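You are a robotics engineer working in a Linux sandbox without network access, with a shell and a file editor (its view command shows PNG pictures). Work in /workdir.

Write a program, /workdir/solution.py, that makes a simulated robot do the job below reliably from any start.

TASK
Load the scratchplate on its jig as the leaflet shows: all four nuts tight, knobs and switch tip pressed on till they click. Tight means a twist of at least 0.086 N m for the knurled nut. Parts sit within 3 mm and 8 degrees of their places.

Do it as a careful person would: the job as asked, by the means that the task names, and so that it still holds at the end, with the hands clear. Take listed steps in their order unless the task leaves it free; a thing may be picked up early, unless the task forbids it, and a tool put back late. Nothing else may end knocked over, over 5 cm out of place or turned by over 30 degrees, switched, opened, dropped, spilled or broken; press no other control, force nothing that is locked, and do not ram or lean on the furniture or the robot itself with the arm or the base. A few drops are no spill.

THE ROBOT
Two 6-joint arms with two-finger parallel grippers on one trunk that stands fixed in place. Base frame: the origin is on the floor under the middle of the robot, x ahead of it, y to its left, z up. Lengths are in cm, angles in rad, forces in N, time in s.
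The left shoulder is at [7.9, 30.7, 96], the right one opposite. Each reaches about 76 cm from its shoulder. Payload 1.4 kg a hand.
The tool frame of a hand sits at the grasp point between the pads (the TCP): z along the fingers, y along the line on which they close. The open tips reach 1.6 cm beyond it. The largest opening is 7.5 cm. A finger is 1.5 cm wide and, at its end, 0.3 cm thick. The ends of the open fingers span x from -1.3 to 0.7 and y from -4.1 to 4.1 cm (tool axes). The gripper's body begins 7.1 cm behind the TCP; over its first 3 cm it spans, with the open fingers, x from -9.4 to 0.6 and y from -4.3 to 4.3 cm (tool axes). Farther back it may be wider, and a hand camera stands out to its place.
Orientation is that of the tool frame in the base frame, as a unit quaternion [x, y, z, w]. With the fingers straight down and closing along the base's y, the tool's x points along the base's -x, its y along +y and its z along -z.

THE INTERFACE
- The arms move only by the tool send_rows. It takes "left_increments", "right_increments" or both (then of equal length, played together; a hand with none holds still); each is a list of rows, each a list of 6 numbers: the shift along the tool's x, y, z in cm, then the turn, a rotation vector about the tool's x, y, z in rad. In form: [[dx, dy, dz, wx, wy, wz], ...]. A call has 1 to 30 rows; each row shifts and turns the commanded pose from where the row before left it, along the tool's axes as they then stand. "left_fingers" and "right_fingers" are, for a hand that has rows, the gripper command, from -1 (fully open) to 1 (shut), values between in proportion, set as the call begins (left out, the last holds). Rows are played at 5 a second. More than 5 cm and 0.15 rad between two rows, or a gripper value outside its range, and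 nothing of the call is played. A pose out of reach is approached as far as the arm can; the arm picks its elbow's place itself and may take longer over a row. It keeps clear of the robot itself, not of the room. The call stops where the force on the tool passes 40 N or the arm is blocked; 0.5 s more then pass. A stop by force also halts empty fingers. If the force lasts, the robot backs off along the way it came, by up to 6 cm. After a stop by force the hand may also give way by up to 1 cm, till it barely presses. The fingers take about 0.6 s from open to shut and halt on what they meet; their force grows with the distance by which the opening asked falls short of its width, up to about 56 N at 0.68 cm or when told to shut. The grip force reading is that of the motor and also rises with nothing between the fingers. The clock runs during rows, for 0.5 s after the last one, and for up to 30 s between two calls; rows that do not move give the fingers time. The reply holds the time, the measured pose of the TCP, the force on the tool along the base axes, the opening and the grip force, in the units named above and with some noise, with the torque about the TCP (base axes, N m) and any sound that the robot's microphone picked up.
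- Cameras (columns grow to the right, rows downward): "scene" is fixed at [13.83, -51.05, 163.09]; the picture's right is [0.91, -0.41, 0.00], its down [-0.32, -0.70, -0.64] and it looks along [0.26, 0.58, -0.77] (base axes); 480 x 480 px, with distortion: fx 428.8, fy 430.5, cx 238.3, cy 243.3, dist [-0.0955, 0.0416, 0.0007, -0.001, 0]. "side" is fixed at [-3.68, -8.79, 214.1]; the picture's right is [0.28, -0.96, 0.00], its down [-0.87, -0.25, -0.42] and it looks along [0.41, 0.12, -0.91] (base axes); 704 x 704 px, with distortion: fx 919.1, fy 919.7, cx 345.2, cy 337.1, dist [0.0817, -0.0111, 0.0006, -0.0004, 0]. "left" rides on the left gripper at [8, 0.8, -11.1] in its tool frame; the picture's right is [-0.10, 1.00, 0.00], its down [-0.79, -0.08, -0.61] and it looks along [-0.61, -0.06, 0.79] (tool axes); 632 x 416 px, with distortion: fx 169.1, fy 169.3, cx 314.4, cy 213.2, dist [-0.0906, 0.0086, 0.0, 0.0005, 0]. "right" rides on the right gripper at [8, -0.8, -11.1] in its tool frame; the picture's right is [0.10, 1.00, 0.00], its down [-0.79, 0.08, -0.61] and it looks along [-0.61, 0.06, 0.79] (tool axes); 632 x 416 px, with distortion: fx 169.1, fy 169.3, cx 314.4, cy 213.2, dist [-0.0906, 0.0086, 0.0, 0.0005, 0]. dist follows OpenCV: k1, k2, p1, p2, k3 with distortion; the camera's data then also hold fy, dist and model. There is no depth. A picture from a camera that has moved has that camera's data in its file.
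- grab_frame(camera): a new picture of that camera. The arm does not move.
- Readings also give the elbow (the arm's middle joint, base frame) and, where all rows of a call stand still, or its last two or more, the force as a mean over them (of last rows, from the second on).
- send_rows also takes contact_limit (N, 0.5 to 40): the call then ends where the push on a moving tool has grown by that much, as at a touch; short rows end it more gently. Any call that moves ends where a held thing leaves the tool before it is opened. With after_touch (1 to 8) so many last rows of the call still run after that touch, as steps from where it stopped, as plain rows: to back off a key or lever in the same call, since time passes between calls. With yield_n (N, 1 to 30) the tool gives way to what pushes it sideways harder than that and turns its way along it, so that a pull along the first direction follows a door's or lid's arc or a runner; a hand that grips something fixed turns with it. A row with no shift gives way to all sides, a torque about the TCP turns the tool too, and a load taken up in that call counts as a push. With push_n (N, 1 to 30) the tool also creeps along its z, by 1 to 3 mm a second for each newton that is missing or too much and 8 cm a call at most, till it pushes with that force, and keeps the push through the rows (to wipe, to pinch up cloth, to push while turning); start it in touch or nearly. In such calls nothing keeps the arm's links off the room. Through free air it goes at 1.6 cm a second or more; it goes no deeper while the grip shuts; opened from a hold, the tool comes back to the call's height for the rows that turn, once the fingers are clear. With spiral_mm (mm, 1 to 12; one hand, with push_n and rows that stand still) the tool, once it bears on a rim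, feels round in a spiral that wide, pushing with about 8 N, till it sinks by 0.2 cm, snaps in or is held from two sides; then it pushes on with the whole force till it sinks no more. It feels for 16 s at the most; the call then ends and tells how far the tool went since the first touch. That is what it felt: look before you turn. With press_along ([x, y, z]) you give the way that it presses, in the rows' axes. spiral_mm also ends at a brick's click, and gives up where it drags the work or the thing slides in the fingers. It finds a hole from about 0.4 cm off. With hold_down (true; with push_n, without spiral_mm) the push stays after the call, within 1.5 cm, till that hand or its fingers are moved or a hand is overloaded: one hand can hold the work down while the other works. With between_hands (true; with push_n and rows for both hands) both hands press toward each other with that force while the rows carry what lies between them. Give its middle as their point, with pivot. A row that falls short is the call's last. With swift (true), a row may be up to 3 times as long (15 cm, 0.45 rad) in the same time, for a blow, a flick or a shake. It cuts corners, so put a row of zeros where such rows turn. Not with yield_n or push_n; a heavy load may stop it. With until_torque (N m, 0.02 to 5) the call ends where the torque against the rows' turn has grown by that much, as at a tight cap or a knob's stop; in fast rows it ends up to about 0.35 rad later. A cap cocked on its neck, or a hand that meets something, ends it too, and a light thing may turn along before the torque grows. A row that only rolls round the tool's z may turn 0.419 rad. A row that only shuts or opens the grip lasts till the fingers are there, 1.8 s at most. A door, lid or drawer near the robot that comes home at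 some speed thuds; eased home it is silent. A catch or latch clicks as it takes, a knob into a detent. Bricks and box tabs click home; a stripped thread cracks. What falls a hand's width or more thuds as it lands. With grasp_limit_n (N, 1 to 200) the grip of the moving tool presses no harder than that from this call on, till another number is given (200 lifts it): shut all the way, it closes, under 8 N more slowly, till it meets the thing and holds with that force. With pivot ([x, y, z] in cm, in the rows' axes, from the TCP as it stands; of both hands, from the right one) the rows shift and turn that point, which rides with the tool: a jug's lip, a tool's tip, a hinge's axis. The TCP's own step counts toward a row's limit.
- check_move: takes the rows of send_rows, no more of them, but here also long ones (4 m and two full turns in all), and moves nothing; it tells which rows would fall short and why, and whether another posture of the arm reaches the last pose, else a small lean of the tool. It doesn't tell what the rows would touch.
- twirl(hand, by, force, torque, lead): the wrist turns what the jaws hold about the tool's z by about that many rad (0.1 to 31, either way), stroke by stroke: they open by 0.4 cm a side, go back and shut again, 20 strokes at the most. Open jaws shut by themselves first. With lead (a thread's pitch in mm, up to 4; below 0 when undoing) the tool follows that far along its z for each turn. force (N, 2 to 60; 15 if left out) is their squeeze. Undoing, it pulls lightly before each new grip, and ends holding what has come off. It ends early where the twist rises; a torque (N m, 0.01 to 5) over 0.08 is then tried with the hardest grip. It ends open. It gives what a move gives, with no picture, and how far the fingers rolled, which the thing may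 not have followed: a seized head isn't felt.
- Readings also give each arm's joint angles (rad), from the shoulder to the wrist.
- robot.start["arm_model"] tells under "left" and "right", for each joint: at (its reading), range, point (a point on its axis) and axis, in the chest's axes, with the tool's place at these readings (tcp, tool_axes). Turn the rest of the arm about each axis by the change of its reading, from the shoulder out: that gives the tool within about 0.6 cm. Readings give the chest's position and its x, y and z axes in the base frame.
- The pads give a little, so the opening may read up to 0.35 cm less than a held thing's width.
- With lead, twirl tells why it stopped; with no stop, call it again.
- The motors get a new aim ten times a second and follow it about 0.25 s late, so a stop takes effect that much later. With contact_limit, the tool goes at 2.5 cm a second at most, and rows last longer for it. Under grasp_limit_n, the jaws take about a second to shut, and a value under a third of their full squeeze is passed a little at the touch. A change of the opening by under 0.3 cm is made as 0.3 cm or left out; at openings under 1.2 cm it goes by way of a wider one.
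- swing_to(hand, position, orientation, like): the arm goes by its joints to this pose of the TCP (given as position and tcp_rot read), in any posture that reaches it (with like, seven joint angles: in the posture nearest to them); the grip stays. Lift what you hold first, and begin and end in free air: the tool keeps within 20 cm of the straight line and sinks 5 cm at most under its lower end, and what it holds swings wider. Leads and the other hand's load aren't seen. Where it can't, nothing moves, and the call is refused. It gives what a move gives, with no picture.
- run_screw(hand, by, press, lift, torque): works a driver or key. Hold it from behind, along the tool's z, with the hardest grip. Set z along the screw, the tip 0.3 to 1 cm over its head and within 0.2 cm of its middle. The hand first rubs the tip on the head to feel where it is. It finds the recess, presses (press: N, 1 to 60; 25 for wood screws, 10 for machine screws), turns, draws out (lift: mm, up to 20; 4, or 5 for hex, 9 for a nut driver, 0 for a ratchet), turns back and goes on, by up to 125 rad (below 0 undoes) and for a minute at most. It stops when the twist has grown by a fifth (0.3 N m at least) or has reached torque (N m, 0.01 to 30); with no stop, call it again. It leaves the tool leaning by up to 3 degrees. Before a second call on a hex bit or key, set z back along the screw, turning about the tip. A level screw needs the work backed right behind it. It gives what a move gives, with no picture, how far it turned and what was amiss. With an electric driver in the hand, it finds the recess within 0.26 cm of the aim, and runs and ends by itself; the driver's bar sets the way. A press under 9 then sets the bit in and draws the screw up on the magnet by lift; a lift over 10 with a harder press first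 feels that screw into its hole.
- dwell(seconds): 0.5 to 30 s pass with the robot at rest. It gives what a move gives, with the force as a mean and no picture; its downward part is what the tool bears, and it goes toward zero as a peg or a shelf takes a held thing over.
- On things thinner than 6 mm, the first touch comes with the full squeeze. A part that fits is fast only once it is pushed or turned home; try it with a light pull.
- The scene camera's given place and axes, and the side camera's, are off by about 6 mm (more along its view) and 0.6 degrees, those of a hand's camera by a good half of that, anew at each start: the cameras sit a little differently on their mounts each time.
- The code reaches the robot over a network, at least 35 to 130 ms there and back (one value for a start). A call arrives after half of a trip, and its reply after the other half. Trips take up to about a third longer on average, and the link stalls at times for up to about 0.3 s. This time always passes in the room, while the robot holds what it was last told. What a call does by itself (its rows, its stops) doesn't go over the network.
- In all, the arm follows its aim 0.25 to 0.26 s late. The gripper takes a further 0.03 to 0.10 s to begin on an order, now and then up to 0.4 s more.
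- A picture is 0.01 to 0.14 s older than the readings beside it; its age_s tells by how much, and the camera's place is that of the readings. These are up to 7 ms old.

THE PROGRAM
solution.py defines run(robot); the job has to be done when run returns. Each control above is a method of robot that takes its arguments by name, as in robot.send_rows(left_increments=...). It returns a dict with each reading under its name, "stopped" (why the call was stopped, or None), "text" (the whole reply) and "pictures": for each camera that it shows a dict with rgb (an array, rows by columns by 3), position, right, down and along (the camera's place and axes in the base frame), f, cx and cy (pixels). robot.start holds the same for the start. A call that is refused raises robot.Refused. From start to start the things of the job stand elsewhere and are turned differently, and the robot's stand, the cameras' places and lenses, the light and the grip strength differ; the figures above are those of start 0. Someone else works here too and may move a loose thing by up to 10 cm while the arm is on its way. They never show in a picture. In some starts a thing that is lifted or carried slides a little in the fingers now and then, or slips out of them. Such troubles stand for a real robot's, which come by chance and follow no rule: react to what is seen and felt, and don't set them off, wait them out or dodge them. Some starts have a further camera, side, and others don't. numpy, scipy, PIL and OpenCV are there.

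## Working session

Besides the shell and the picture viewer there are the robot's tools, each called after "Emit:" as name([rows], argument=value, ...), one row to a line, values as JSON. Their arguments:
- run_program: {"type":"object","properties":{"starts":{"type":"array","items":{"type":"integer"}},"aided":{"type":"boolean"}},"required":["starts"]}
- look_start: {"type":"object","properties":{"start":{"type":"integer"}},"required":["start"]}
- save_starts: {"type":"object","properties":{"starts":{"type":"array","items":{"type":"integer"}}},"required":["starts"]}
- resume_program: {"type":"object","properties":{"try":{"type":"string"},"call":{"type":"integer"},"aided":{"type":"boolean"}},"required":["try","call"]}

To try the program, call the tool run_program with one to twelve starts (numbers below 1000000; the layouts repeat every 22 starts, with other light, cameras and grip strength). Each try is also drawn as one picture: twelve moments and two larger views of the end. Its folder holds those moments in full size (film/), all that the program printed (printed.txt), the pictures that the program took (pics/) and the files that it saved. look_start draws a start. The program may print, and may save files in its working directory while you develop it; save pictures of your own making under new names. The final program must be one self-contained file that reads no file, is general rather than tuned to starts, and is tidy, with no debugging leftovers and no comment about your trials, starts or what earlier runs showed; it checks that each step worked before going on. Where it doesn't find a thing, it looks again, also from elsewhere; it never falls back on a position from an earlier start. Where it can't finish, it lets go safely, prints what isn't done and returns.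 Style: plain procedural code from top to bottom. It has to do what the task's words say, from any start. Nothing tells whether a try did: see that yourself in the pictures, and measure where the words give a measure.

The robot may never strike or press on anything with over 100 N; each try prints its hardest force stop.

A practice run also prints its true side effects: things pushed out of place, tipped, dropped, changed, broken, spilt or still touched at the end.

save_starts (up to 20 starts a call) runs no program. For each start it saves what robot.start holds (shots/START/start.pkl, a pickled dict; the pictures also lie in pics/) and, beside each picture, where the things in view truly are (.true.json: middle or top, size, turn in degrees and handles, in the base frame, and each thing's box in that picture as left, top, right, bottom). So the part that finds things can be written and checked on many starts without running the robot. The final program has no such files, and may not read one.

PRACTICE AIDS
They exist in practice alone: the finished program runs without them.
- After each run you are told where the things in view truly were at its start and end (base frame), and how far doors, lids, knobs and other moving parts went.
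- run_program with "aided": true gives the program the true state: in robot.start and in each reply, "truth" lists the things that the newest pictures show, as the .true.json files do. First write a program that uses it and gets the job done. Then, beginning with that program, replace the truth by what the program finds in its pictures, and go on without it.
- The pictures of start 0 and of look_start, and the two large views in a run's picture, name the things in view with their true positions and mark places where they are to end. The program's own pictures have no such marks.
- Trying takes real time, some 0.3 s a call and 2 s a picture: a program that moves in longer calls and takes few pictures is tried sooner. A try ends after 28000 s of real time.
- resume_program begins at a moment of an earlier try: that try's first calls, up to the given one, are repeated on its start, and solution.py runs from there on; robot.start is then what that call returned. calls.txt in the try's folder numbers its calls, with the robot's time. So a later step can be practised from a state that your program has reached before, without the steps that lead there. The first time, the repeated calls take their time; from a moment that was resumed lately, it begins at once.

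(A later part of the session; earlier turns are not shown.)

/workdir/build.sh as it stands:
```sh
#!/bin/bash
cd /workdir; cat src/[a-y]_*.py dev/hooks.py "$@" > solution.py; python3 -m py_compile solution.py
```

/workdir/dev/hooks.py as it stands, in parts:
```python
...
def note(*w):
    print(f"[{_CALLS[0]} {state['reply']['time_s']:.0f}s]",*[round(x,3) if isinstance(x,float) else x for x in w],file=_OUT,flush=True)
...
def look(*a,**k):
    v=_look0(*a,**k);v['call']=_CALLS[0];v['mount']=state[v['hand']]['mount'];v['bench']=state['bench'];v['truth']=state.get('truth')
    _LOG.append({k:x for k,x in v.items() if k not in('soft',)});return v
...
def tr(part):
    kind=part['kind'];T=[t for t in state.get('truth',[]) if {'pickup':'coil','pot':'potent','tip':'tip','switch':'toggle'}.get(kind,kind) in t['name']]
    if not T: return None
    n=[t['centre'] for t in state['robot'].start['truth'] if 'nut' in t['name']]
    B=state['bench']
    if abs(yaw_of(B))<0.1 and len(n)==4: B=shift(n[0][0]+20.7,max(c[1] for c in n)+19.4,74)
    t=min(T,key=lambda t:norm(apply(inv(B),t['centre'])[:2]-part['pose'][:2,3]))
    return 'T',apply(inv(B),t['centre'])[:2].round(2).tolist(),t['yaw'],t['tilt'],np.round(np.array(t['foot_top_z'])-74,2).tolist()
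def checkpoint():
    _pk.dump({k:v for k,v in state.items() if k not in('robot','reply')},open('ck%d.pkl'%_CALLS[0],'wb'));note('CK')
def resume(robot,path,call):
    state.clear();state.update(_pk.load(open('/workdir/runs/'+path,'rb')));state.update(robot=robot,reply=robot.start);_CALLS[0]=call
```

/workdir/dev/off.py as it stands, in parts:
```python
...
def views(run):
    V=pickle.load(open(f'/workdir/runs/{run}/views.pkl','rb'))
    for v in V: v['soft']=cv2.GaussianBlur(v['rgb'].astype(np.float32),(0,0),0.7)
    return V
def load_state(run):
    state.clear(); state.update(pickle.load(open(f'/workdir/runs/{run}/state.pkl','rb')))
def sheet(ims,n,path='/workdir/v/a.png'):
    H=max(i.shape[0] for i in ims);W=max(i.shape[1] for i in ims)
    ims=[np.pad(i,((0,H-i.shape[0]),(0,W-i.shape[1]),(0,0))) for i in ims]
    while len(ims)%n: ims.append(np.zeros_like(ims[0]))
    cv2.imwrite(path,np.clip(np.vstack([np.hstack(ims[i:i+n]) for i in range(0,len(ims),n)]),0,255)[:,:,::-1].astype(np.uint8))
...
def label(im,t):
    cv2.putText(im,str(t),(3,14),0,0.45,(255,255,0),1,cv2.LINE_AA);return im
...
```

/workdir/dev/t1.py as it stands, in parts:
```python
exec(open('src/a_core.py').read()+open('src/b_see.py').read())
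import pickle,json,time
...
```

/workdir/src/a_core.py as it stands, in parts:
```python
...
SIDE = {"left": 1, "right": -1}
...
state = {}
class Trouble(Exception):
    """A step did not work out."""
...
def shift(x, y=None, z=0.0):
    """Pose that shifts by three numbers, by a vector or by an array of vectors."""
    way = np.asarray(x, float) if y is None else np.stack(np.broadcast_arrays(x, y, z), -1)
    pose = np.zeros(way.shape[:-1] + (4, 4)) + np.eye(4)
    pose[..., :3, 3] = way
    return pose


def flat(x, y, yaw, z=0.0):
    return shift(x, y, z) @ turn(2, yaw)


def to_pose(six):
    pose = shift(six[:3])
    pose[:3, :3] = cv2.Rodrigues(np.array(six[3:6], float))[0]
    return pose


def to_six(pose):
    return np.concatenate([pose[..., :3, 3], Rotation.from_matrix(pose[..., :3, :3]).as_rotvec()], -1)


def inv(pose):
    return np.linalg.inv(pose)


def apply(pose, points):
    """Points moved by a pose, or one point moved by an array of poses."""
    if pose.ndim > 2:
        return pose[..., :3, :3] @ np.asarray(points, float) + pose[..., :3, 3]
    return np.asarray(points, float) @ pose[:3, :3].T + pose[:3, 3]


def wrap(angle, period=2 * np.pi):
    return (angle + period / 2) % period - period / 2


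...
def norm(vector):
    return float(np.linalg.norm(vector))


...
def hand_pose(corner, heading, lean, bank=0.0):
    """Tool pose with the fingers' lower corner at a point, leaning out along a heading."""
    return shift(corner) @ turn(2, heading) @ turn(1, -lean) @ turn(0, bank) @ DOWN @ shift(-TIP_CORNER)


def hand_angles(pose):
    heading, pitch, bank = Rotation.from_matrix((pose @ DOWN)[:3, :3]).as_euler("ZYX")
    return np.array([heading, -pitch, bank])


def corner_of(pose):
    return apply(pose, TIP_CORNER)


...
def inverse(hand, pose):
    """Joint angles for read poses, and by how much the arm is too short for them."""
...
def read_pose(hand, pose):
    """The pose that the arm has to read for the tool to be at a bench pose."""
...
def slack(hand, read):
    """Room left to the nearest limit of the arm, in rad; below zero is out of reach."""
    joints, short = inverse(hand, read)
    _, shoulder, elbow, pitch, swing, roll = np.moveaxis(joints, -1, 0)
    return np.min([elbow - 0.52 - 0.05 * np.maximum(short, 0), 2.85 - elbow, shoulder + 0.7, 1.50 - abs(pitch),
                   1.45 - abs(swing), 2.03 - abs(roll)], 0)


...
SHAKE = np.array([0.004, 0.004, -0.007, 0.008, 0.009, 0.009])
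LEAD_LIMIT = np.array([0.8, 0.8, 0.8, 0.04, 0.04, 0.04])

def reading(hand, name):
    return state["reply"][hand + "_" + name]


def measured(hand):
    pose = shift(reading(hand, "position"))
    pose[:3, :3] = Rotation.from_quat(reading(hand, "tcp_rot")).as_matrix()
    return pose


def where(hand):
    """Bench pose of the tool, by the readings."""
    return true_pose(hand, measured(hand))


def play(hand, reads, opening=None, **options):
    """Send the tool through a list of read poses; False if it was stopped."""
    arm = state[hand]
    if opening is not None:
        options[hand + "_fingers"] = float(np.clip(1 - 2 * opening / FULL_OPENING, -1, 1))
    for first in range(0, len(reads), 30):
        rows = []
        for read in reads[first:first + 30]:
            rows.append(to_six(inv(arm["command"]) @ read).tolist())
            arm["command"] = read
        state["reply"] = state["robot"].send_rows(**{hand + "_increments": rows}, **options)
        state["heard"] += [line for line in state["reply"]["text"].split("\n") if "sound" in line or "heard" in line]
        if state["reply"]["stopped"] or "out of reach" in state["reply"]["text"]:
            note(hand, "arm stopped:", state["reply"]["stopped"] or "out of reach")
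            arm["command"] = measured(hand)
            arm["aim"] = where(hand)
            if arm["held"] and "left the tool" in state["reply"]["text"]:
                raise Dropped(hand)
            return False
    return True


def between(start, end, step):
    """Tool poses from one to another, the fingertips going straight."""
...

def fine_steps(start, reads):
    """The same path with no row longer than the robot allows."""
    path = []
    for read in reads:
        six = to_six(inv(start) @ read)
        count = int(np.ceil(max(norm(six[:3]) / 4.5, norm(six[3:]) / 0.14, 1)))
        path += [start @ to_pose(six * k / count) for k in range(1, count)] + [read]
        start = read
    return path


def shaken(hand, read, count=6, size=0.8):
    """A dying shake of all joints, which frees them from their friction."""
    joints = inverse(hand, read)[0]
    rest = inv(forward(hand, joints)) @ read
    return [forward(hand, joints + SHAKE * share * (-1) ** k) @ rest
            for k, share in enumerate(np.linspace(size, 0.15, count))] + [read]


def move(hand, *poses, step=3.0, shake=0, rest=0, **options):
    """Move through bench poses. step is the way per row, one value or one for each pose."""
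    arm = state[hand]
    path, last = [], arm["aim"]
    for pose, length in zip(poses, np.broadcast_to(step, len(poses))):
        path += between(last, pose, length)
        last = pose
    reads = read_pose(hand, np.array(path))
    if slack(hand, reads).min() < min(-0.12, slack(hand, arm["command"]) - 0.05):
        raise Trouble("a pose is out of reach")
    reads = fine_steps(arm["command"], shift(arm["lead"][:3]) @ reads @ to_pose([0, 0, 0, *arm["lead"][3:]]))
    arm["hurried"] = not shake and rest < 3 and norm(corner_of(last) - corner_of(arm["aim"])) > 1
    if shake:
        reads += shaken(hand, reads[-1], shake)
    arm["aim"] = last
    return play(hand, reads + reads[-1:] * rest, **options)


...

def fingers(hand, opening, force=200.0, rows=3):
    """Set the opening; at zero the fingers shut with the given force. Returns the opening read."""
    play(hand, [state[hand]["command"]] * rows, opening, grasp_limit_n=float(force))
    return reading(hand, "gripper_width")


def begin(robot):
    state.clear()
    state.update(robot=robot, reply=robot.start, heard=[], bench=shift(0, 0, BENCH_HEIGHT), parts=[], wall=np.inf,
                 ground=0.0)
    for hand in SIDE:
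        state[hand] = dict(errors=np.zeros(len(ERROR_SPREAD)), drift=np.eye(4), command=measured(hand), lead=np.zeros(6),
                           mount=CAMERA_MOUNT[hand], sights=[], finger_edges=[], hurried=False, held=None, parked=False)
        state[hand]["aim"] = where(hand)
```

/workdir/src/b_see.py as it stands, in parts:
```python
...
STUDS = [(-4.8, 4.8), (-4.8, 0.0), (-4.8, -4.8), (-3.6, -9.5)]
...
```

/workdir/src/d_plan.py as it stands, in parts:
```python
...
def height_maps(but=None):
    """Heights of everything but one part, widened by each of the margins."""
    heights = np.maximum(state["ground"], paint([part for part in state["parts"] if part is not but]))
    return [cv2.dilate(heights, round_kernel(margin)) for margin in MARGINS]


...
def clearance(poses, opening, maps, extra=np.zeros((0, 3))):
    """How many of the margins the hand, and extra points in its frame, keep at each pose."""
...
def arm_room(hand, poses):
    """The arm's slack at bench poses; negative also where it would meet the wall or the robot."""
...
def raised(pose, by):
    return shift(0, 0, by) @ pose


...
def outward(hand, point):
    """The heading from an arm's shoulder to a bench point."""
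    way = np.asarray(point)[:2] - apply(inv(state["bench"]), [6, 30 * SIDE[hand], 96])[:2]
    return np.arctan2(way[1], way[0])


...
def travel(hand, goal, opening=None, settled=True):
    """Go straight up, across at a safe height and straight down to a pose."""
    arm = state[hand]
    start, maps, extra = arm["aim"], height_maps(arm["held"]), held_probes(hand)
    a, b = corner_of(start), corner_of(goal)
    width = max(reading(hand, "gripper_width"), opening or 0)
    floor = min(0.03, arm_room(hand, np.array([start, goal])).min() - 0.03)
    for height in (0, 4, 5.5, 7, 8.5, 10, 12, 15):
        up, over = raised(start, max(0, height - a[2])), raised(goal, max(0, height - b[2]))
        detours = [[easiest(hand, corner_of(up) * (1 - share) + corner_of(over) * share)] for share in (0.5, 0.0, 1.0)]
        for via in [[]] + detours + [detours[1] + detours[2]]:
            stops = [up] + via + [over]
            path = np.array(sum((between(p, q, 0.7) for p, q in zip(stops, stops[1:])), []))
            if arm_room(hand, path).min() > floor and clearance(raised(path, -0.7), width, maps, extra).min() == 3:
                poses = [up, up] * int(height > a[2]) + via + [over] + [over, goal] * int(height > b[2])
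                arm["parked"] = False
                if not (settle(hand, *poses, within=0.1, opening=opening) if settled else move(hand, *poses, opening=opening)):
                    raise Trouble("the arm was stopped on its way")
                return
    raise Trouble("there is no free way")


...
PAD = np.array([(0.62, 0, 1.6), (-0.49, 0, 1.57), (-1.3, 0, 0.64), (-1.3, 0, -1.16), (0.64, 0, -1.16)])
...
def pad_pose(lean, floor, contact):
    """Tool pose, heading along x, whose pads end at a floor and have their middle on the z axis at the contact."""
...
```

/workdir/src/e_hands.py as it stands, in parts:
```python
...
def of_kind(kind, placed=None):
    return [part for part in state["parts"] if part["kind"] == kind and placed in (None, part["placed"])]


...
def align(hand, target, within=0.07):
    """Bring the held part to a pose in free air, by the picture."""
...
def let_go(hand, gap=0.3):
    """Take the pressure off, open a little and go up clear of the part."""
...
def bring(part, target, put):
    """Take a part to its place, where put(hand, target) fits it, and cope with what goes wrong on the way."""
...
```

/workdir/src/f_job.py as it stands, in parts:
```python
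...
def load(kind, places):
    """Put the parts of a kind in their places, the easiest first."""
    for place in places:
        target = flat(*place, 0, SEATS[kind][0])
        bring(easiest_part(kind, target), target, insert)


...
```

```bash
cd /workdir && tail -2 runs/014_start35/calls.txt && python3 - <<'E'
import re
p='src/a_core.py';s=open(p).read()
s=s.replace('''LEAD_LIMIT = np.array([0.8, 0.8, 0.8, 0.04, 0.04, 0.04])''','''LEAD_LIMIT = np.array([2.0, 2.0, 2.0, 0.08, 0.08, 0.08])''')
s=s.replace('''            arm["command"] = measured(hand)
            arm["aim"] = where(hand)
''','''            arm.update(command=measured(hand), aim=where(hand), lead=np.zeros(6), doubt=9.0)
''')
a=s.index('def move(hand');b=s.index('def fingers(')
s=s[:a]+'''def move(hand, *poses, step=3.0, wait=0, shake=0, rest=0, **options):
    """Move through bench poses. step is the way per row; wait, shake and rest are rows before and after."""
    arm = state[hand]
    path, last = [], arm["aim"]
    for pose in poses:
        path += between(last, pose, step)
        last = pose
    reads = read_pose(hand, np.array(path))
    if slack(hand, reads).min() < min(-0.12, slack(hand, arm["command"]) - 0.05):
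        raise Trouble("a pose is out of reach")
    reads = fine_steps(arm["command"], shift(arm["lead"][:3]) @ reads @ to_pose([0, 0, 0, *arm["lead"][3:]]))
    way = norm(corner_of(last) - corner_of(arm["aim"])) + 10 * norm(wrap(hand_angles(last) - hand_angles(arm["aim"])))
    if shake:
        reads += shaken(hand, reads[-1], shake)
    arm.update(aim=last, hurried=not shake and rest < 3 and way > 1, doubt=arm["doubt"] + 0.03 + (way / 8) ** 2)
    return play(hand, [arm["command"]] * wait + reads + reads[-1:] * rest, **options)


def lag(hand):
    """By how much the tool falls short of its aim: a shift in base axes and a turn in its own."""
    wanted, got = read_pose(hand, state[hand]["aim"]), measured(hand)
    return np.concatenate([wanted[:3, 3] - got[:3, 3], to_six(inv(got) @ wanted)[3:]])


def learn(hand):
    """Add the lag of a tool in free air to the lead of its commands. Each move ends with some scatter, so average."""
    arm = state[hand]
    gain = arm["doubt"] / (arm["doubt"] + 1)
    arm["lead"] = np.clip(arm["lead"] + gain * lag(hand), -LEAD_LIMIT, LEAD_LIMIT)
    arm["doubt"] = gain


def settle(hand, *poses, within=0.1, tries=3, **options):
    """Move through poses in free air, and try the last one again till the readings agree with it."""
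    for _ in range(tries):
        if not move(hand, *poses, shake=4, **options):
            return False
        miss = lag(hand)
        learn(hand)
        if norm(miss[:3] * [1, 1, 0.6]) < within and norm(miss[3:]) < within / 6:
            break
        poses, options = poses[-1:], {}
    return True


'''+s[b:]
s=s.replace('''lead=np.zeros(6),
                           mount=''','''lead=np.zeros(6),
                           doubt=9.0, mount=''')
open(p,'w').write(s)
p='src/d_plan.py';s=open(p).read()
s=s.replace('settle(hand, *poses, within=0.1, opening=opening)','settle(hand, *poses, within=0.15, opening=opening)')
open(p,'w').write(s)
p='dev/hooks.py';s=open(p).read()
s=s.replace("_CALLS[0]=call\n","_CALLS[0]=call\n    for h in SIDE: state[h].setdefault('doubt',9.0)\n")
open(p,'w').write(s)
E
cat > dev/e8.py <<'E'
def stroke_pose(stud,heading,lean,floor):
    return flat(*stud,heading)@pad_pose(lean,floor,floor+0.25)
def sweep(h,stud):
    maps=height_maps();out=outward(h,stud);best=(0,)
    A=np.arange(-2.0,2.01,0.05)
    for lean in np.arange(0.1,0.85,0.05):
        P=np.array([stroke_pose(stud,out+a,lean,3.95) for a in A])
        ok=(arm_room(h,P)>0.08)&(clearance(P,2.6,maps)>0)
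        if not ok[40]: continue
        i=j=40
        while i>0 and ok[i-1]: i-=1
        while j<80 and ok[j+1]: j+=1
        note(lean,A[i],A[j])
        best=max(best,(A[j]-A[i]-1.0*lean,lean,out+A[j],out+A[i]))
    return best[1:]
def main(robot):
    resume(robot,'014_start35/state.pkl',677)
    h='left';stud=STUDS[3]
    for k in (0,1,2): sweep(h,STUDS[k])
    lean,a,b=sweep(h,stud);note(lean,a,b)
    nut=dict(kind='nut',pose=flat(*stud,0,4))
    arc=[stroke_pose(stud,x,lean,3.95) for x in np.linspace(a,b,int((a-b)/0.115)+2)]
    travel(h,raised(arc[len(arc)//2],1.0),2.5);look(h);settle(h,state[h]['aim']);note(state[h]['lead'])
    move(h,*arc[len(arc)//2::-1])
    F=10;stops=0
    for k in range(30):
        l0=lag(h)
        ok=move(h,*arc[1:],wait=5,opening=0,grasp_limit_n=F,until_torque=0.1+0.05*stops)
        note('stroke',k,F,l0[:3],reading(h,'gripper_width'),reading(h,'finger_force'),lag(h),reading(h,'wrist_torque'),hand_angles(where(h))[0])
        if not ok: stops+=1;F+=6
        here=hand_angles(state[h]['aim'])[0]
        move(h,*[p for p in arc[::-1] if hand_angles(p)[0]>here+0.03] or arc[:1],wait=2,opening=2.5,grasp_limit_n=200)
        if lag(h)[2]>-0.15: learn(h)
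        if k%3==0 or not ok: look(h,steady=False);note(tr(nut))
        if stops>7: break
    move(h,raised(state[h]['aim'],3));look(h)
E
./build.sh dev/e8.py
```

```text
676 1181.4 s dwell
677 1181.4 s grab_frame
```

Emit:
resume_program(try="014_start35", call=677, aided=true)

```text
start 35: the program ran to its end; ended at 1278 s after 38 calls; force stops 6, the hardest at 40 N; side effects: pg guard is still touched; picture: runs/015_start35/film.png
truly, at the start (base frame, cm): single-coil pickup middle [52.6, 36.7, 75.0], turned 174.0 degrees; pickup cap middle [43.4, 37.0, 74.9], turned -143.0 degrees; single-coil pickup middle [50.4, 12.3, 75.0], turned -89.0 degrees; pickup cap middle [49.8, 28.4, 74.9], turned 91.0 degrees; single-coil pickup middle [47.5, 22.1, 75.0], turned 60.0 degrees; pickup cap middle [41.9, 11.0, 74.9], turned -24.0 degrees; toggle switch middle [50.3, 3.9, 76.5], turned 32.0 degrees; potentiometer middle [40.0, 2.9, 75.8], turned 4.0 degrees; potentiometer middle [51.5, -8.7, 75.8], turned 7.0 degrees; output jack middle [54.1, -20.0, 75.5], turned -134.0 degrees; tortoiseshell scratchplate middle [66.6, -7.7, 75.3], turned -88.0 degrees; knurled nut middle [44.1, 3.6, 75.5], turned -90.0 degrees; knurled nut middle [44.1, -0.2, 75.5], turned -90.0 degrees; knurled nut middle [44.1, -4.0, 75.5], turned -90.0 degrees; knurled nut middle [44.1, -7.8, 75.5], turned -90.0 degrees; dome knob middle [39.7, -9.5, 74.9], turned -79.0 degrees
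truly, at the end (base frame, cm): single-coil pickup middle [67.2, 25.0, 77.2], turned 89.0 degrees; pickup cap middle [67.1, 19.4, 77.4], turned 89.0 degrees; single-coil pickup middle [67.3, 30.6, 77.2], turned -91.0 degrees; pickup cap middle [67.3, 30.5, 77.4], turned 89.0 degrees; single-coil pickup middle [67.2, 19.3, 77.2], turned 89.0 degrees; pickup cap middle [67.2, 24.9, 77.4], turned 89.0 degrees; toggle switch middle [59.9, 27.8, 77.5], turned 90.0 degrees; potentiometer middle [59.6, 23.1, 78.8], turned -91.0 degrees; potentiometer middle [59.5, 18.2, 77.9], turned -90.0 degrees; output jack middle [60.8, 13.6, 78.1], turned -119.0 degrees; tortoiseshell scratchplate middle [64.7, 23.3, 78.4], turned -92.0 degrees; knurled nut middle [59.9, 23.1, 79.1], turned -144.0 degrees; knurled nut middle [60.9, 13.6, 79.4], turned 69.0 degrees; knurled nut middle [44.1, -4.0, 75.5], turned -90.0 degrees; knurled nut middle [60.0, 23.1, 79.5], turned 108.0 degrees; dome knob middle [39.7, -9.5, 74.9], turned -79.0 degrees
^^^^^^^^^^^^^^^^^^^^^^
  File "solution.py", line 293, in move
    raise Trouble("a pose is out of reach")
<run_path>.Trouble: a pose is out of reach
```

```bash
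cd /workdir; cat runs/015_start35/out.txt | cut -c1-220 | awk 'NR>60 || NR%3==0'
```

```text
[677 1181s] 0.35 -1.15 1.45
[677 1181s] 0.5 -1.25 1.5
[677 1181s] 0.65 -1.0 1.45
[677 1181s] 0.8 -0.9 1.45
[677 1181s] 0.35 -1.05 1.35
[677 1181s] 0.5 -1.25 1.45
[677 1181s] 0.65 -1.3 1.45
[677 1181s] 0.8 -1.3 1.4
[677 1181s] 0.4 -1.0 1.25
[677 1181s] 0.55 -1.2 1.35
[677 1181s] 0.7 -1.25 1.35
[677 1181s] 0.4 -0.4 0.65
[677 1181s] 0.55 -0.95 1.1
[677 1181s] 0.7 -0.95 1.2
[677 1181s] 0.6 0.836 -1.314
[686 1206s] ('T', [-20.7, -19.4], -143.0, 0, [4.1, 4.5])
[689 1223s] left arm stopped: stopped in row 8 (left hand): the held thing left the tool; the commanded pose is now the measured one
[693 1235s] stroke 3 16 [ 0.052 -0.456 -0.015] 1.44 13.6 [-0.229 -0.014  0.038  0.015  0.008 -0.002] [-0.03, -0.02, 0.09] -1.317
[698 1250s]   TEXT send_rows left hand out of reach, approached as far as the arm can: row 1 (row 1: the arm can't take that pose from this posture; short by 0.0 cm and 0.07 rad)
[699 1255s] left arm stopped: stopped in row 9 (left hand): the held thing left the tool; the commanded pose is now the measured one
[699 1255s] stroke 5 16 [-0. -0.  0.] 0.0 40.5 [-0. -0.  0.  0. -0.  0.] [-0.03, -0.05, -0.07] -1.014
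[702 1261s] ('T', [-20.9, -19.7], -143.0, 1, [4.8, 5.3])
[703 1261s]   TEXT send_rows stopped in row 1 (left hand): the force on the tool passed its limit at 40 N (the readings are from after the stop); the commanded pose is now the measured one
[703 1262s] left arm stopped: stopped in row 1 (left hand): the force on the tool passed its limit at 40 N (the readings are from after the stop); the commanded pose is now the measured one
[703 1262s] stroke 6 22 [-2.898  0.234 -2.595] 1.12 0.1 [-0. -0.  0.  0.  0.  0.] [0.14, 0.0, 0.0] 0.892
[704 1262s]   TEXT send_rows stopped in row 4 (left hand): the force on the tool passed its limit at 40 N (the readings are from after the stop); the commanded pose is now the measured one
[704 1264s] left arm stopped: stopped in row 4 (left hand): the force on the tool passed its limit at 40 N (the readings are from after the stop); the commanded pose is now the measured one
[706 1265s] ('T', [-20.7, -19.3], 110.0, 4, [4.9, 5.5])
[707 1265s]   TEXT send_rows stopped in row 1 (left hand): the force on the tool passed its limit at 40 N (the readings are from after the stop); the commanded pose is now the measured one
[707 1266s] left arm stopped: stopped in row 1 (left hand): the force on the tool passed its limit at 40 N (the readings are from after the stop); the commanded pose is now the measured one
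[707 1266s] stroke 7 28 [-0.211 -0.723  0.251] 1.7 0.1 [-0. -0.  0.  0.  0.  0.] [0.04, 0.12, 0.02] 0.908
[708 1266s]   TEXT send_rows stopped in row 2 (left hand): the force on the tool passed its limit at 40 N (the readings are from after the stop); the commanded pose is now the measured one
[708 1267s] left arm stopped: stopped in row 2 (left hand): the force on the tool passed its limit at 40 N (the readings are from after the stop); the commanded pose is now the measured one
[710 1268s] ('T', [-20.7, -19.2], -143.0, 5, [4.4, 5.1])
[711 1268s]   TEXT send_rows stopped in row 1 (left hand): the force on the tool passed its limit at 40 N (the readings are from after the stop); the commanded pose is now the measured one
[711 1269s] left arm stopped: stopped in row 1 (left hand): the force on the tool passed its limit at 40 N (the readings are from after the stop); the commanded pose is now the measured one
[711 1269s] stroke 8 34 [0.121 0.276 0.113] 1.98 0.1 [-0. -0.  0.  0.  0.  0.] [0.06, 0.09, -0.02] 0.904
[712 1269s]   TEXT send_rows stopped in row 2 (left hand): the force on the tool passed its limit at 40 N (the readings are from after the stop); the commanded pose is now the measured one
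[712 1270s] left arm stopped: stopped in row 2 (left hand): the force on the tool passed its limit at 40 N (the readings are from after the stop); the commanded pose is now the measured one
[714 1271s] ('T', [-20.7, -19.2], -142.0, 3, [4.5, 5.1])
[715 1278s] stroke 9 40 [ 0.581  0.161 -0.224] 0.0 11.3 [-1.17   0.349 -1.032  0.042  0.046 -0.04 ] [0.03, 0.05, 0.08] -1.365
[715 1278s] Traceback (most recent call last):
  File "solution.py", line 1785, in run
    try: main(_Spy(robot))
         ~~~~^^^^^^^^^^^^^
  File "solution.py", line 1832, in main
    move(h,*[p for p in arc[::-1] if hand_angles(p)[0]>here+0.03] or arc[:1],wait=2,opening=2.5,grasp_limit_n=200)
    ~~~~^^^^^^^^^^^^^^^^^^^^^^^^^^^^^^^^^^^^^^^^^^^^^^^^^^^^^^^^^^^^^^^^^^^^^^^^^^^^^^^^^^^^^^^^^^^^^^^^^^^^^^^^^^
  File "solution.py", line 293, in move
    raise Trouble("a pose is out of reach")
<run_path>.Trouble: a pose is out of reach

[715 1278s] real 844.32
```

```bash
cd /workdir && cat runs/015_start35/out.txt | cut -c1-260 | sed -n '52,70p'; cat > /tmp/a.py <<'E'
exec(open('/workdir/dev/off.py').read())
load_state('015_start35');V=views('015_start35')
sheet([label(cv2.resize(v['rgb'][60:400,150:490],None,fx=1.2,fy=1.2),v['call']) for v in V[:6]],3)
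E
python3 /tmp/a.py
```

```text
[689 1223s] stroke 2 10 [-1.42   0.252 -1.582] 0.0 0.1 [-0. -0. -0.  0.  0.  0.] [0.01, -0.02, 0.01] 0.555
[692 1226s] ('T', [-20.7, -19.4], -142.0, 0, [4.1, 4.5])
[693 1235s] stroke 3 16 [ 0.052 -0.456 -0.015] 1.44 13.6 [-0.229 -0.014  0.038  0.015  0.008 -0.002] [-0.03, -0.02, 0.09] -1.317
[696 1242s] ('T', [-20.7, -19.4], -143.0, 0, [4.1, 4.5])
[697 1250s] stroke 4 16 [-1.298 -0.116 -0.735] 1.5 15.9 [-1.079  0.496 -1.012  0.03   0.042 -0.019] [0.02, 0.03, 0.08] -1.338
[698 1250s]   TEXT send_rows left hand out of reach, approached as far as the arm can: row 1 (row 1: the arm can't take that pose from this posture; short by 0.0 cm and 0.07 rad)
[698 1251s] left arm stopped: out of reach
[699 1251s]   TEXT send_rows stopped in row 9 (left hand): the held thing left the tool; the commanded pose is now the measured one
[699 1255s] left arm stopped: stopped in row 9 (left hand): the held thing left the tool; the commanded pose is now the measured one
[699 1255s] stroke 5 16 [-0. -0.  0.] 0.0 40.5 [-0. -0.  0.  0. -0.  0.] [-0.03, -0.05, -0.07] -1.014
[702 1261s] ('T', [-20.9, -19.7], -143.0, 1, [4.8, 5.3])
[703 1261s]   TEXT send_rows stopped in row 1 (left hand): the force on the tool passed its limit at 40 N (the readings are from after the stop); the commanded pose is now the measured one
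[703 1262s] left arm stopped: stopped in row 1 (left hand): the force on the tool passed its limit at 40 N (the readings are from after the stop); the commanded pose is now the measured one
[703 1262s] stroke 6 22 [-2.898  0.234 -2.595] 1.12 0.1 [-0. -0.  0.  0.  0.  0.] [0.14, 0.0, 0.0] 0.892
[704 1262s]   TEXT send_rows stopped in row 4 (left hand): the force on the tool passed its limit at 40 N (the readings are from after the stop); the commanded pose is now the measured one
[704 1264s] left arm stopped: stopped in row 4 (left hand): the force on the tool passed its limit at 40 N (the readings are from after the stop); the commanded pose is now the measured one
[706 1265s] ('T', [-20.7, -19.3], 110.0, 4, [4.9, 5.5])
[707 1265s]   TEXT send_rows stopped in row 1 (left hand): the force on the tool passed its limit at 40 N (the readings are from after the stop); the commanded pose is now the measured one
[707 1266s] left arm stopped: stopped in row 1 (left hand): the force on the tool passed its limit at 40 N (the readings are from after the stop); the commanded pose is now the measured one
```

View /workdir/v/a.png

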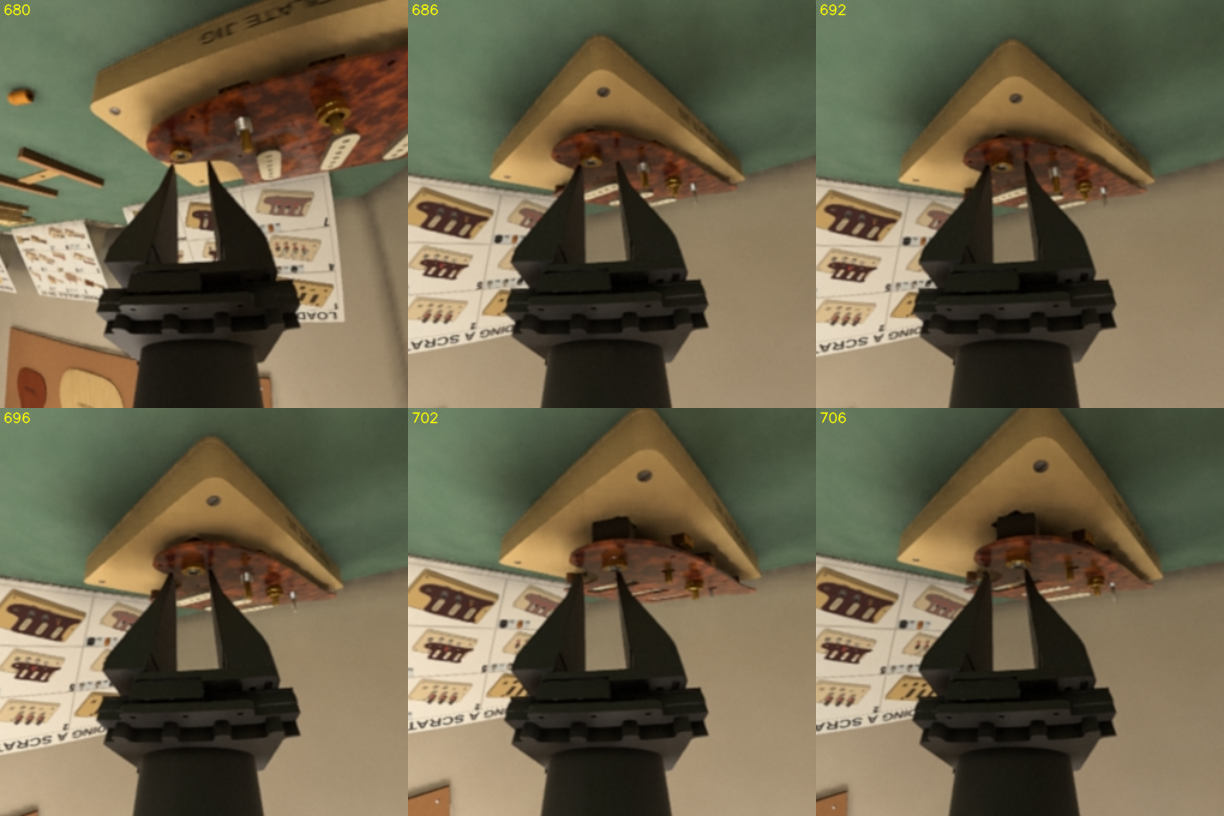

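```bash
cd /workdir && cat runs/015_start35/out.txt | cut -c1-260 | sed -n '43,52p'; sed -n '678,700p' runs/015_start35/calls.txt | tr '\n' ';'; ls runs/015_start35; cat > /tmp/a.py <<'E'
exec(open('/workdir/dev/off.py').read())
load_state('015_start35');V=views('015_start35')
for v in V[:5]: print(v['call'],v['agree'],corner_of(v['tool']),hand_angles(v['tool']),inverse('left',v['read'])[0])
state['left']['drift']=np.eye(4)
for a in np.linspace(0.836,-1.314,8):
    P=flat(*STUDS[3],a)@pad_pose(0.6,3.95,4.2);print(a,corner_of(P),inverse('left',read_pose('left',P))[0])
E
python3 /tmp/a.py
```

```text
[677 1181s] 0.75 -0.95 1.2
[677 1181s] 0.8 -0.95 1.25
[677 1181s] 0.6 0.836 -1.314
[681 1190s] [ 0.142 -0.023  0.071 -0.002 -0.008 -0.001]
[683 1200s] stroke 0 10 [-0.971  0.293 -0.847] 1.5 8.1 [-0.171  0.189 -0.387  0.     0.024  0.009] [0.03, -0.05, 0.05] -1.303
[686 1206s] ('T', [-20.7, -19.4], -143.0, 0, [4.1, 4.5])
[687 1214s] stroke 1 10 [ 0.18  -0.118 -0.412] 1.44 13.7 [-0.241  0.072 -0.333  0.002  0.017  0.   ] [0.02, -0.02, 0.02] -1.314
[689 1220s]   TEXT send_rows stopped in row 8 (left hand): the held thing left the tool; the commanded pose is now the measured one
[689 1223s] left arm stopped: stopped in row 8 (left hand): the held thing left the tool; the commanded pose is now the measured one
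[689 1223s] stroke 2 10 [-1.42   0.252 -1.582] 0.0 0.1 [-0. -0. -0.  0.  0.  0.] [0.01, -0.02, 0.01] 0.555
678 1186.3 s send_rows;679 1188.1 s send_rows;680 1188.1 s grab_frame;681 1189.9 s send_rows;682 1192.7 s send_rows;683 1199.9 s send_rows;684 1205.2 s send_rows;685 1206.2 s dwell;686 1206.3 s grab_frame;687 1214.5 s send_rows;688 1219.8 s send_rows;689 1223.3 s send_rows;690 1225.1 s send_rows;691 1226.1 s dwell;692 1226.2 s grab_frame;693 1235.0 s send_rows;694 1240.8 s send_rows;695 1241.8 s dwell;696 1241.9 s grab_frame;697 1249.5 s send_rows;698 1251.1 s send_rows;699 1254.8 s send_rows;700 1259.5 s send_rows;calls.txt
film
film.png
out.txt
pics
printed.txt
solution.py
state.pkl
views.pkl
680 (25, 64) [-3.699 -9.52   4.888] [-0.296  0.596  0.001] [-0.282  0.92   1.246  0.334 -0.02   0.021]
686 (66, 101) [-3.8   -9.407  4.373] [ 0.839  0.608 -0.004] [-0.385  1.244  0.598  1.021  0.545  1.184]
692 (101, 101) [-3.678 -9.075  3.972] [ 0.84   0.608 -0.005] [-0.385  1.282  0.538  1.044  0.55   1.19 ]
696 (51, 100) [-2.237 -9.414  4.635] [ 0.876  0.648 -0.049] [-0.39   1.353  0.383  1.087  0.579  1.2  ]
702 (29, 100) [-0.493 -9.764  6.411] [ 0.929  0.708 -0.128] [-0.396  1.368  0.309  1.069  0.621  1.196]
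0.836 [-3.629 -9.532  3.961] [-0.393  1.296  0.508  1.071  0.546  1.198]
0.5288571428571429 [-3.638 -9.522  3.961] [-0.377  1.075  0.962  0.664  0.447  0.844]
0.22171428571428575 [-3.642 -9.51   3.961] [-0.35   0.978  1.166  0.433  0.299  0.522]
-0.0854285714285713 [-3.643 -9.496  3.961] [-0.317  0.933  1.263  0.314  0.119  0.224]
-0.39257142857142846 [-3.64  -9.483  3.961] [-0.28   0.926  1.279  0.294 -0.073 -0.061]
-0.6997142857142856 [-3.633 -9.472  3.961] [-0.245  0.956  1.215  0.374 -0.26  -0.352]
-1.0068571428571427 [-3.623 -9.463  3.961] [-0.215  1.03   1.057  0.558 -0.423 -0.664]
-1.314 [-3.611 -9.458  3.961] [-0.195  1.18   0.746  0.876 -0.543 -1.007]
```

```bash
cd /workdir && python3 - <<'E'
p='src/a_core.py';s=open(p).read()
a=s.index('def fine_steps(');b=s.index('def shaken(')
s=s[:a]+'''def fine_steps(hand, start, reads):
    """The same path with no row longer than the robot allows, and slower where the arm is nearly stretched."""
    path = []
    for read in reads:
        six, elbows = to_six(inv(start) @ read), inverse(hand, np.array([start, read]))[0][:, 2]
        bending = abs(elbows[1] - elbows[0]) / np.interp(elbows.min(), (0.6, 1.3), (0.03, 0.15))
        count = int(np.ceil(max(norm(six[:3]) / 4.5, norm(six[3:]) / 0.145, bending, 1)))
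        path += [start @ to_pose(six * k / count) for k in range(1, count)] + [read]
        start = read
    return path


'''+s[b:]
s=s.replace('fine_steps(arm["command"]','fine_steps(hand, arm["command"]')
open(p,'w').write(s)
p='src/e_hands.py';s=open(p).read()
s=s.replace('fine_steps(arm["command"]','fine_steps(hand, arm["command"]')
open(p,'w').write(s)
E
cat > dev/e8.py <<'E'
def stroke_pose(stud,heading,lean,floor):
    return flat(*stud,heading)@pad_pose(lean,floor,floor+0.25)
def sweep(h,stud):
    maps=height_maps();out=outward(h,stud);best=(0,)
    A=np.arange(-2.0,2.01,0.05)
    for lean in np.arange(0.1,0.85,0.05):
        P=np.array([stroke_pose(stud,out+a,lean,3.95) for a in A])
        ok=(arm_room(h,P)>0.08)&(clearance(P,2.6,maps)>0)&(inverse(h,read_pose(h,P))[0][:,2]>0.9)
        if not ok[40]: continue
        i=j=40
        while i>0 and ok[i-1]: i-=1
        while j<80 and ok[j+1]: j+=1
        best=max(best,(A[j]-A[i]-1.0*lean,lean,out+A[j],out+A[i]))
    return best[1:]
def put_knob(h,target):
    part=state[h]['held']
    hover=raised(target,1.2)
    travel(h,raised(hover,0.5)@inv(part['grip']));align(h,hover);note('hover',tr(part),hand_angles(state[h]['aim']))
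    for z in np.arange(1.0,-2.1,-0.2):
        move(h,shift(0.9*min(z+0.3,0),0,z)@target@inv(part['grip']),step=0.1,rest=2)
        look(h,steady=False);note(z,part['pose'][:3,3],lag(h),reading(h,'ft_force'),tr(part))
    move(h,raised(target,0.2)@inv(part['grip']),step=0.3)
    let_go(h);look(h);note(tr(part))
    return True
def main(robot):
    resume(robot,'014_start35/state.pkl',677)
    h='left';stud=STUDS[3]
    lean,a,b=sweep(h,stud);note(lean,a,b)
    nut=dict(kind='nut',pose=flat(*stud,0,4))
    arc=[stroke_pose(stud,x,lean,3.95) for x in np.linspace(a,b,int((a-b)/0.115)+2)]
    travel(h,raised(arc[len(arc)//2],1.0),2.5);look(h);settle(h,state[h]['aim']);note(state[h]['lead'])
    move(h,*arc[len(arc)//2::-1])
    F=10;stops=0
    for k in range(30):
        l0=lag(h)
        if norm(l0[:3])>0.8: note('BAD',l0);break
        ok=move(h,*arc[1:],wait=5,opening=0,grasp_limit_n=F,until_torque=0.1+0.05*stops)
        note('stroke',k,F,l0[:3],reading(h,'gripper_width'),reading(h,'finger_force'),lag(h),reading(h,'wrist_torque'),hand_angles(where(h))[0])
        if not ok or reading(h,'wrist_torque')[2]>0.15: stops+=1;F+=7
        here=hand_angles(state[h]['aim'])[0]
        move(h,*[p for p in arc[::-1] if hand_angles(p)[0]>here+0.03] or arc[:1],wait=2,opening=2.5,grasp_limit_n=200)
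        if lag(h)[2]>-0.15: learn(h)
        if k%3==0 or stops: look(h,steady=False);note(tr(nut))
        if stops>7: break
    move(h,raised(state[h]['aim'],3));look(h)
    knob=max(of_kind('knob'),key=lambda p:p['pose'][1,3])
    bring(knob,flat(*STUDS[2],0,4.75),put_knob)
    tip=of_kind('tip')[0];note('tip',tip['pose'])
    for hd in (-1.3,-0.7,0):
        P=hand_pose(tip['pose'][:3,3]+[0,0,1.5],hd,0.7)
        if arm_room(h,P[None])[0]>0.1 and clearance(P[None],3,height_maps())[0]: travel(h,P,3);look(h)
    checkpoint()
    D=[]
    for spot,z,lean in (((-1,-10.5),2.6,0.6),((-7.5,-12),2.6,0.4),((-16,0),0,0.1),((-16,0),0,0.5),((-25,5),0,0)):
        P=hand_pose((*spot,z+0.5),0,lean);P=raised(P,z+0.5-apply(P,PAD)[:,2].min())
        travel(h,P,0.0);settle(h,P);settle(h,P)
        for d in np.arange(0.4,1.7,0.2):
            move(h,shift(-0.7*(d-0.4),0,-d)@P,shake=6);D.append((read_pose(h,state[h]['aim']),measured(h),reading(h,'ft_force')))
            note(spot,d,lag(h),reading(h,'ft_force'),corner_of(where(h))-corner_of(P))
        move(h,P)
    _pk.dump(D,open('D.pkl','wb'))
E
./build.sh dev/e8.py
```

```text
(no output)
```

Emit:
resume_program(try="014_start35", call=677, aided=true)

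```text
start 35: the program ran to its end; ended at 1184 s after 1 calls; force stops 1, the hardest at 40 N; side effects: none; picture: runs/016_start35/film.png
truly, at the start (base frame, cm): single-coil pickup middle [52.6, 36.7, 75.0], turned 174.0 degrees; pickup cap middle [43.4, 37.0, 74.9], turned -143.0 degrees; single-coil pickup middle [50.4, 12.3, 75.0], turned -89.0 degrees; pickup cap middle [49.8, 28.4, 74.9], turned 91.0 degrees; single-coil pickup middle [47.5, 22.1, 75.0], turned 60.0 degrees; pickup cap middle [41.9, 11.0, 74.9], turned -24.0 degrees; toggle switch middle [50.3, 3.9, 76.5], turned 32.0 degrees; potentiometer middle [40.0, 2.9, 75.8], turned 4.0 degrees; potentiometer middle [51.5, -8.7, 75.8], turned 7.0 degrees; output jack middle [54.1, -20.0, 75.5], turned -134.0 degrees; tortoiseshell scratchplate middle [66.6, -7.7, 75.3], turned -88.0 degrees; knurled nut middle [44.1, 3.6, 75.5], turned -90.0 degrees; knurled nut middle [44.1, -0.2, 75.5], turned -90.0 degrees; knurled nut middle [44.1, -4.0, 75.5], turned -90.0 degrees; knurled nut middle [44.1, -7.8, 75.5], turned -90.0 degrees; dome knob middle [39.7, -9.5, 74.9], turned -79.0 degrees
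truly, at the end (base frame, cm): single-coil pickup middle [67.3, 25.0, 77.2], turned 90.0 degrees; pickup cap middle [67.2, 19.4, 77.4], turned 90.0 degrees; single-coil pickup middle [67.3, 30.6, 77.2], turned -90.0 degrees; pickup cap middle [67.3, 30.6, 77.4], turned 90.0 degrees; single-coil pickup middle [67.3, 19.4, 77.2], turned 90.0 degrees; pickup cap middle [67.2, 25.0, 77.4], turned 90.0 degrees; toggle switch middle [59.9, 27.8, 77.5], turned 89.0 degrees; potentiometer middle [59.6, 23.0, 77.9], turned -90.0 degrees; potentiometer middle [59.6, 18.2, 77.9], turned -90.0 degrees; output jack middle [61.1, 13.5, 76.9], turned -92.0 degrees; tortoiseshell scratchplate middle [64.8, 23.3, 77.7], turned -90.0 degrees; knurled nut middle [59.9, 23.0, 78.3], turned -143.0 degrees; knurled nut middle [61.1, 13.5, 78.3], turned -179.0 degrees; knurled nut middle [44.1, -4.0, 75.5], turned -90.0 degrees; knurled nut middle [59.9, 23.0, 78.7], turned 114.0 degrees; dome knob middle [39.7, -9.5, 74.9], turned -79.0 degrees
^^^
  File "solution.py", line 1254, in travel
    raise Trouble("the arm was stopped on its way")
<run_path>.Trouble: the arm was stopped on its way
```

```bash
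cd /workdir; cat runs/016_start35/out.txt | cut -c1-200
```

```text
[677 1181s] 0.75 0.786 -1.264
[678 1181s]   TEXT send_rows stopped in row 7 (left hand): the force on the tool passed its limit at 40 N (the readings are from after the stop); the commanded pose is now the measured one
[678 1184s] left arm stopped: stopped in row 7 (left hand): the force on the tool passed its limit at 40 N (the readings are from after the stop); the commanded pose is now the measured one
[678 1184s] Traceback (most recent call last):
  File "solution.py", line 1786, in run
    try: main(_Spy(robot))
         ~~~~^^^^^^^^^^^^^
  File "solution.py", line 1832, in main
    travel(h,raised(arc[len(arc)//2],1.0),2.5);look(h);settle(h,state[h]['aim']);note(state[h]['lead'])
    ~~~~~~^^^^^^^^^^^^^^^^^^^^^^^^^^^^^^^^^^^^
  File "solution.py", line 1254, in travel
    raise Trouble("the arm was stopped on its way")
<run_path>.Trouble: the arm was stopped on its way

[678 1184s] real 3.137
```

```bash
cd /workdir && cat > /tmp/a.py <<'E'
exec(open('/workdir/dev/off.py').read())
for r in ('014_start35','016_start35'):
    load_state(r);h='left';print(reading(h,'joint angles'),reading(h,'ft_force'),corner_of(where(h)),hand_angles(where(h)),state[h]['lead'],inverse(h,state[h]['command'])[0],corner_of(state[h]['aim']))
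print(state['reply']['text'][-700:])
import pickle
st=pickle.load(open('shots/0/start.pkl','rb')) if os.path.exists('shots/0/start.pkl') else None
if st: print([ (j.get('range')) for j in st['arm_model']['left']['joints']] if 'joints' in st['arm_model']['left'] else st['arm_model']['left'])
E
python3 /tmp/a.py
```

```text
[0.243, 1.246, 0.0, 0.468, 1.044, 1.237, -0.688] [-7.1, 1.9, -0.5] [-3.643 -9.411  6.993] [-1.014  0.461 -0.008] [ 0.362  0.063  0.073  0.003 -0.011  0.001] [-0.242  1.219  0.524  1.012 -0.33  -0.687] [-3.657 -9.408  6.959]
[0.241, 1.302, 0.0, 0.396, 1.107, 1.236, -0.689] [5.1, -0.6, 0.0] [-4.36  -9.162  5.796] [-1.     0.429 -0.043] [0. 0. 0. 0. 0. 0.] [-0.24   1.3    0.401  1.103 -0.337 -0.691] [-4.36  -9.162  5.796]
]
left_elbow: [32.7, 23.51, 103.01]
right_position: [28.78, -37.89, 96.82]
right_tcp_rot: [0.002, 1.0, 0.003, 0.005]
right_ft_force: [1.0, -0.5, 0.2]
right_wrist_torque: [-0.02, 0.0, 0.03]
right_gripper_width: 4.35
right_finger_force: 0.1
right_joint angles: [-0.288, 0.035, 0.0, 1.834, 1.264, 1.564, -0.284]
right_elbow: [8.81, -30.81, 122.39]
left joints allow a turn about the tool's z of: [1.396, 0.0]
chest position: [0.0, -0.0, 96.0]
chest axes: [[1.0, 0.0, 0.0], [0.0, 1.0, 0.0], [0.0, 0.0, 1.0]]
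stops so far: 1, the hardest at 40 N
stopped in row 7 (left hand): the force on the tool passed its limit at 40 N (the readings are from after the stop); the commanded pose is now the measured one
{'at': [-0.36792, 0.19251, 0.0, 1.66033, 1.28788, 1.57533, -0.36303], 'range': [[-2.58309, 3.01942], [-1.53589, 2.05949], [0.0, 0.0], [0.03491, 3.05433], [-1.53589, 1.53589], [0.03491, 3.10669], [-2.05949, 2.05949]], 'point': [[6.0, 30.0, -4.09], [7.87, 30.72, 0.0], [7.87, 30.72, 0.0], [12.58, 32.53, 25.91], [36.1, 41.6, 24.86], [39.79, 43.02, 17.46], [36.1, 41.62, 13.93]], 'axis': [[0.0, 0.0, -1.0], [-0.3597, 0.9331, 0.0], [0.0, 0.0, 0.0], [-0.3597, 0.9331, 0.0], [-0.3597, 0.9331, 0.0], [0.9331, 0.3597, 0.001], [0.0007, -0.0047, 1.0]], 'slides': [False, False, False, False, False, False, False], 'tcp': [31.69, 41.66, 0.83], 'tool_axes': [[-1.0, -0.0048, 0.0007], [-0.0048, 1.0, 0.0047], [-0.0007, 0.0047, -1.0]]}
```

```bash
cd /workdir && python3 - <<'E'
p='dev/e8.py';s=open(p).read()
s=s.replace("    h='left';stud=STUDS[3]\n","    h='left';stud=STUDS[3]\n    for k in range(4):\n        note(move(h,shift(-1,0.3,0.5)@state[h]['aim'],step=0.3),reading(h,'joint angles'),lag(h),reading(h,'ft_force'))\n")
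open(p,'w').write(s)
E
./build.sh dev/e8.py
```

```text
(no output)
```

Emit:
resume_program(try="014_start35", call=677, aided=true)

```text
start 35: the program ran to its end; ended at 1656 s after 199 calls; force stops 0; side effects: none; picture: runs/017_start35/film.png
truly, at the start (base frame, cm): single-coil pickup middle [52.6, 36.7, 75.0], turned 174.0 degrees; pickup cap middle [43.4, 37.0, 74.9], turned -143.0 degrees; single-coil pickup middle [50.4, 12.3, 75.0], turned -89.0 degrees; pickup cap middle [49.8, 28.4, 74.9], turned 91.0 degrees; single-coil pickup middle [47.5, 22.1, 75.0], turned 60.0 degrees; pickup cap middle [41.9, 11.0, 74.9], turned -24.0 degrees; toggle switch middle [50.3, 3.9, 76.5], turned 32.0 degrees; potentiometer middle [40.0, 2.9, 75.8], turned 4.0 degrees; potentiometer middle [51.5, -8.7, 75.8], turned 7.0 degrees; output jack middle [54.1, -20.0, 75.5], turned -134.0 degrees; tortoiseshell scratchplate middle [66.6, -7.7, 75.3], turned -88.0 degrees; knurled nut middle [44.1, 3.6, 75.5], turned -90.0 degrees; knurled nut middle [44.1, -0.2, 75.5], turned -90.0 degrees; knurled nut middle [44.1, -4.0, 75.5], turned -90.0 degrees; knurled nut middle [44.1, -7.8, 75.5], turned -90.0 degrees; dome knob middle [39.7, -9.5, 74.9], turned -79.0 degrees
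truly, at the end (base frame, cm): single-coil pickup middle [67.2, 25.0, 77.2], turned 89.0 degrees; pickup cap middle [67.1, 19.4, 77.4], turned 90.0 degrees; single-coil pickup middle [67.2, 30.6, 77.2], turned -90.0 degrees; pickup cap middle [67.2, 30.6, 77.4], turned 90.0 degrees; single-coil pickup middle [67.2, 19.4, 77.2], turned 90.0 degrees; pickup cap middle [67.2, 25.0, 77.4], turned 90.0 degrees; toggle switch middle [59.9, 27.8, 77.5], turned 90.0 degrees; potentiometer middle [59.5, 23.0, 77.9], turned -90.0 degrees; potentiometer middle [59.5, 18.2, 77.9], turned -90.0 degrees; output jack middle [61.1, 13.5, 77.0], turned -91.0 degrees; tortoiseshell scratchplate middle [64.7, 23.3, 77.7], turned -90.0 degrees; knurled nut middle [59.9, 23.0, 78.3], turned -143.0 degrees; knurled nut middle [61.1, 13.5, 78.1], turned 121.0 degrees; knurled nut middle [44.1, -4.0, 75.5], turned -90.0 degrees; knurled nut middle [59.8, 23.0, 78.7], turned 113.0 degrees; dome knob middle [59.9, 18.2, 79.4], turned 11.0 degrees
```

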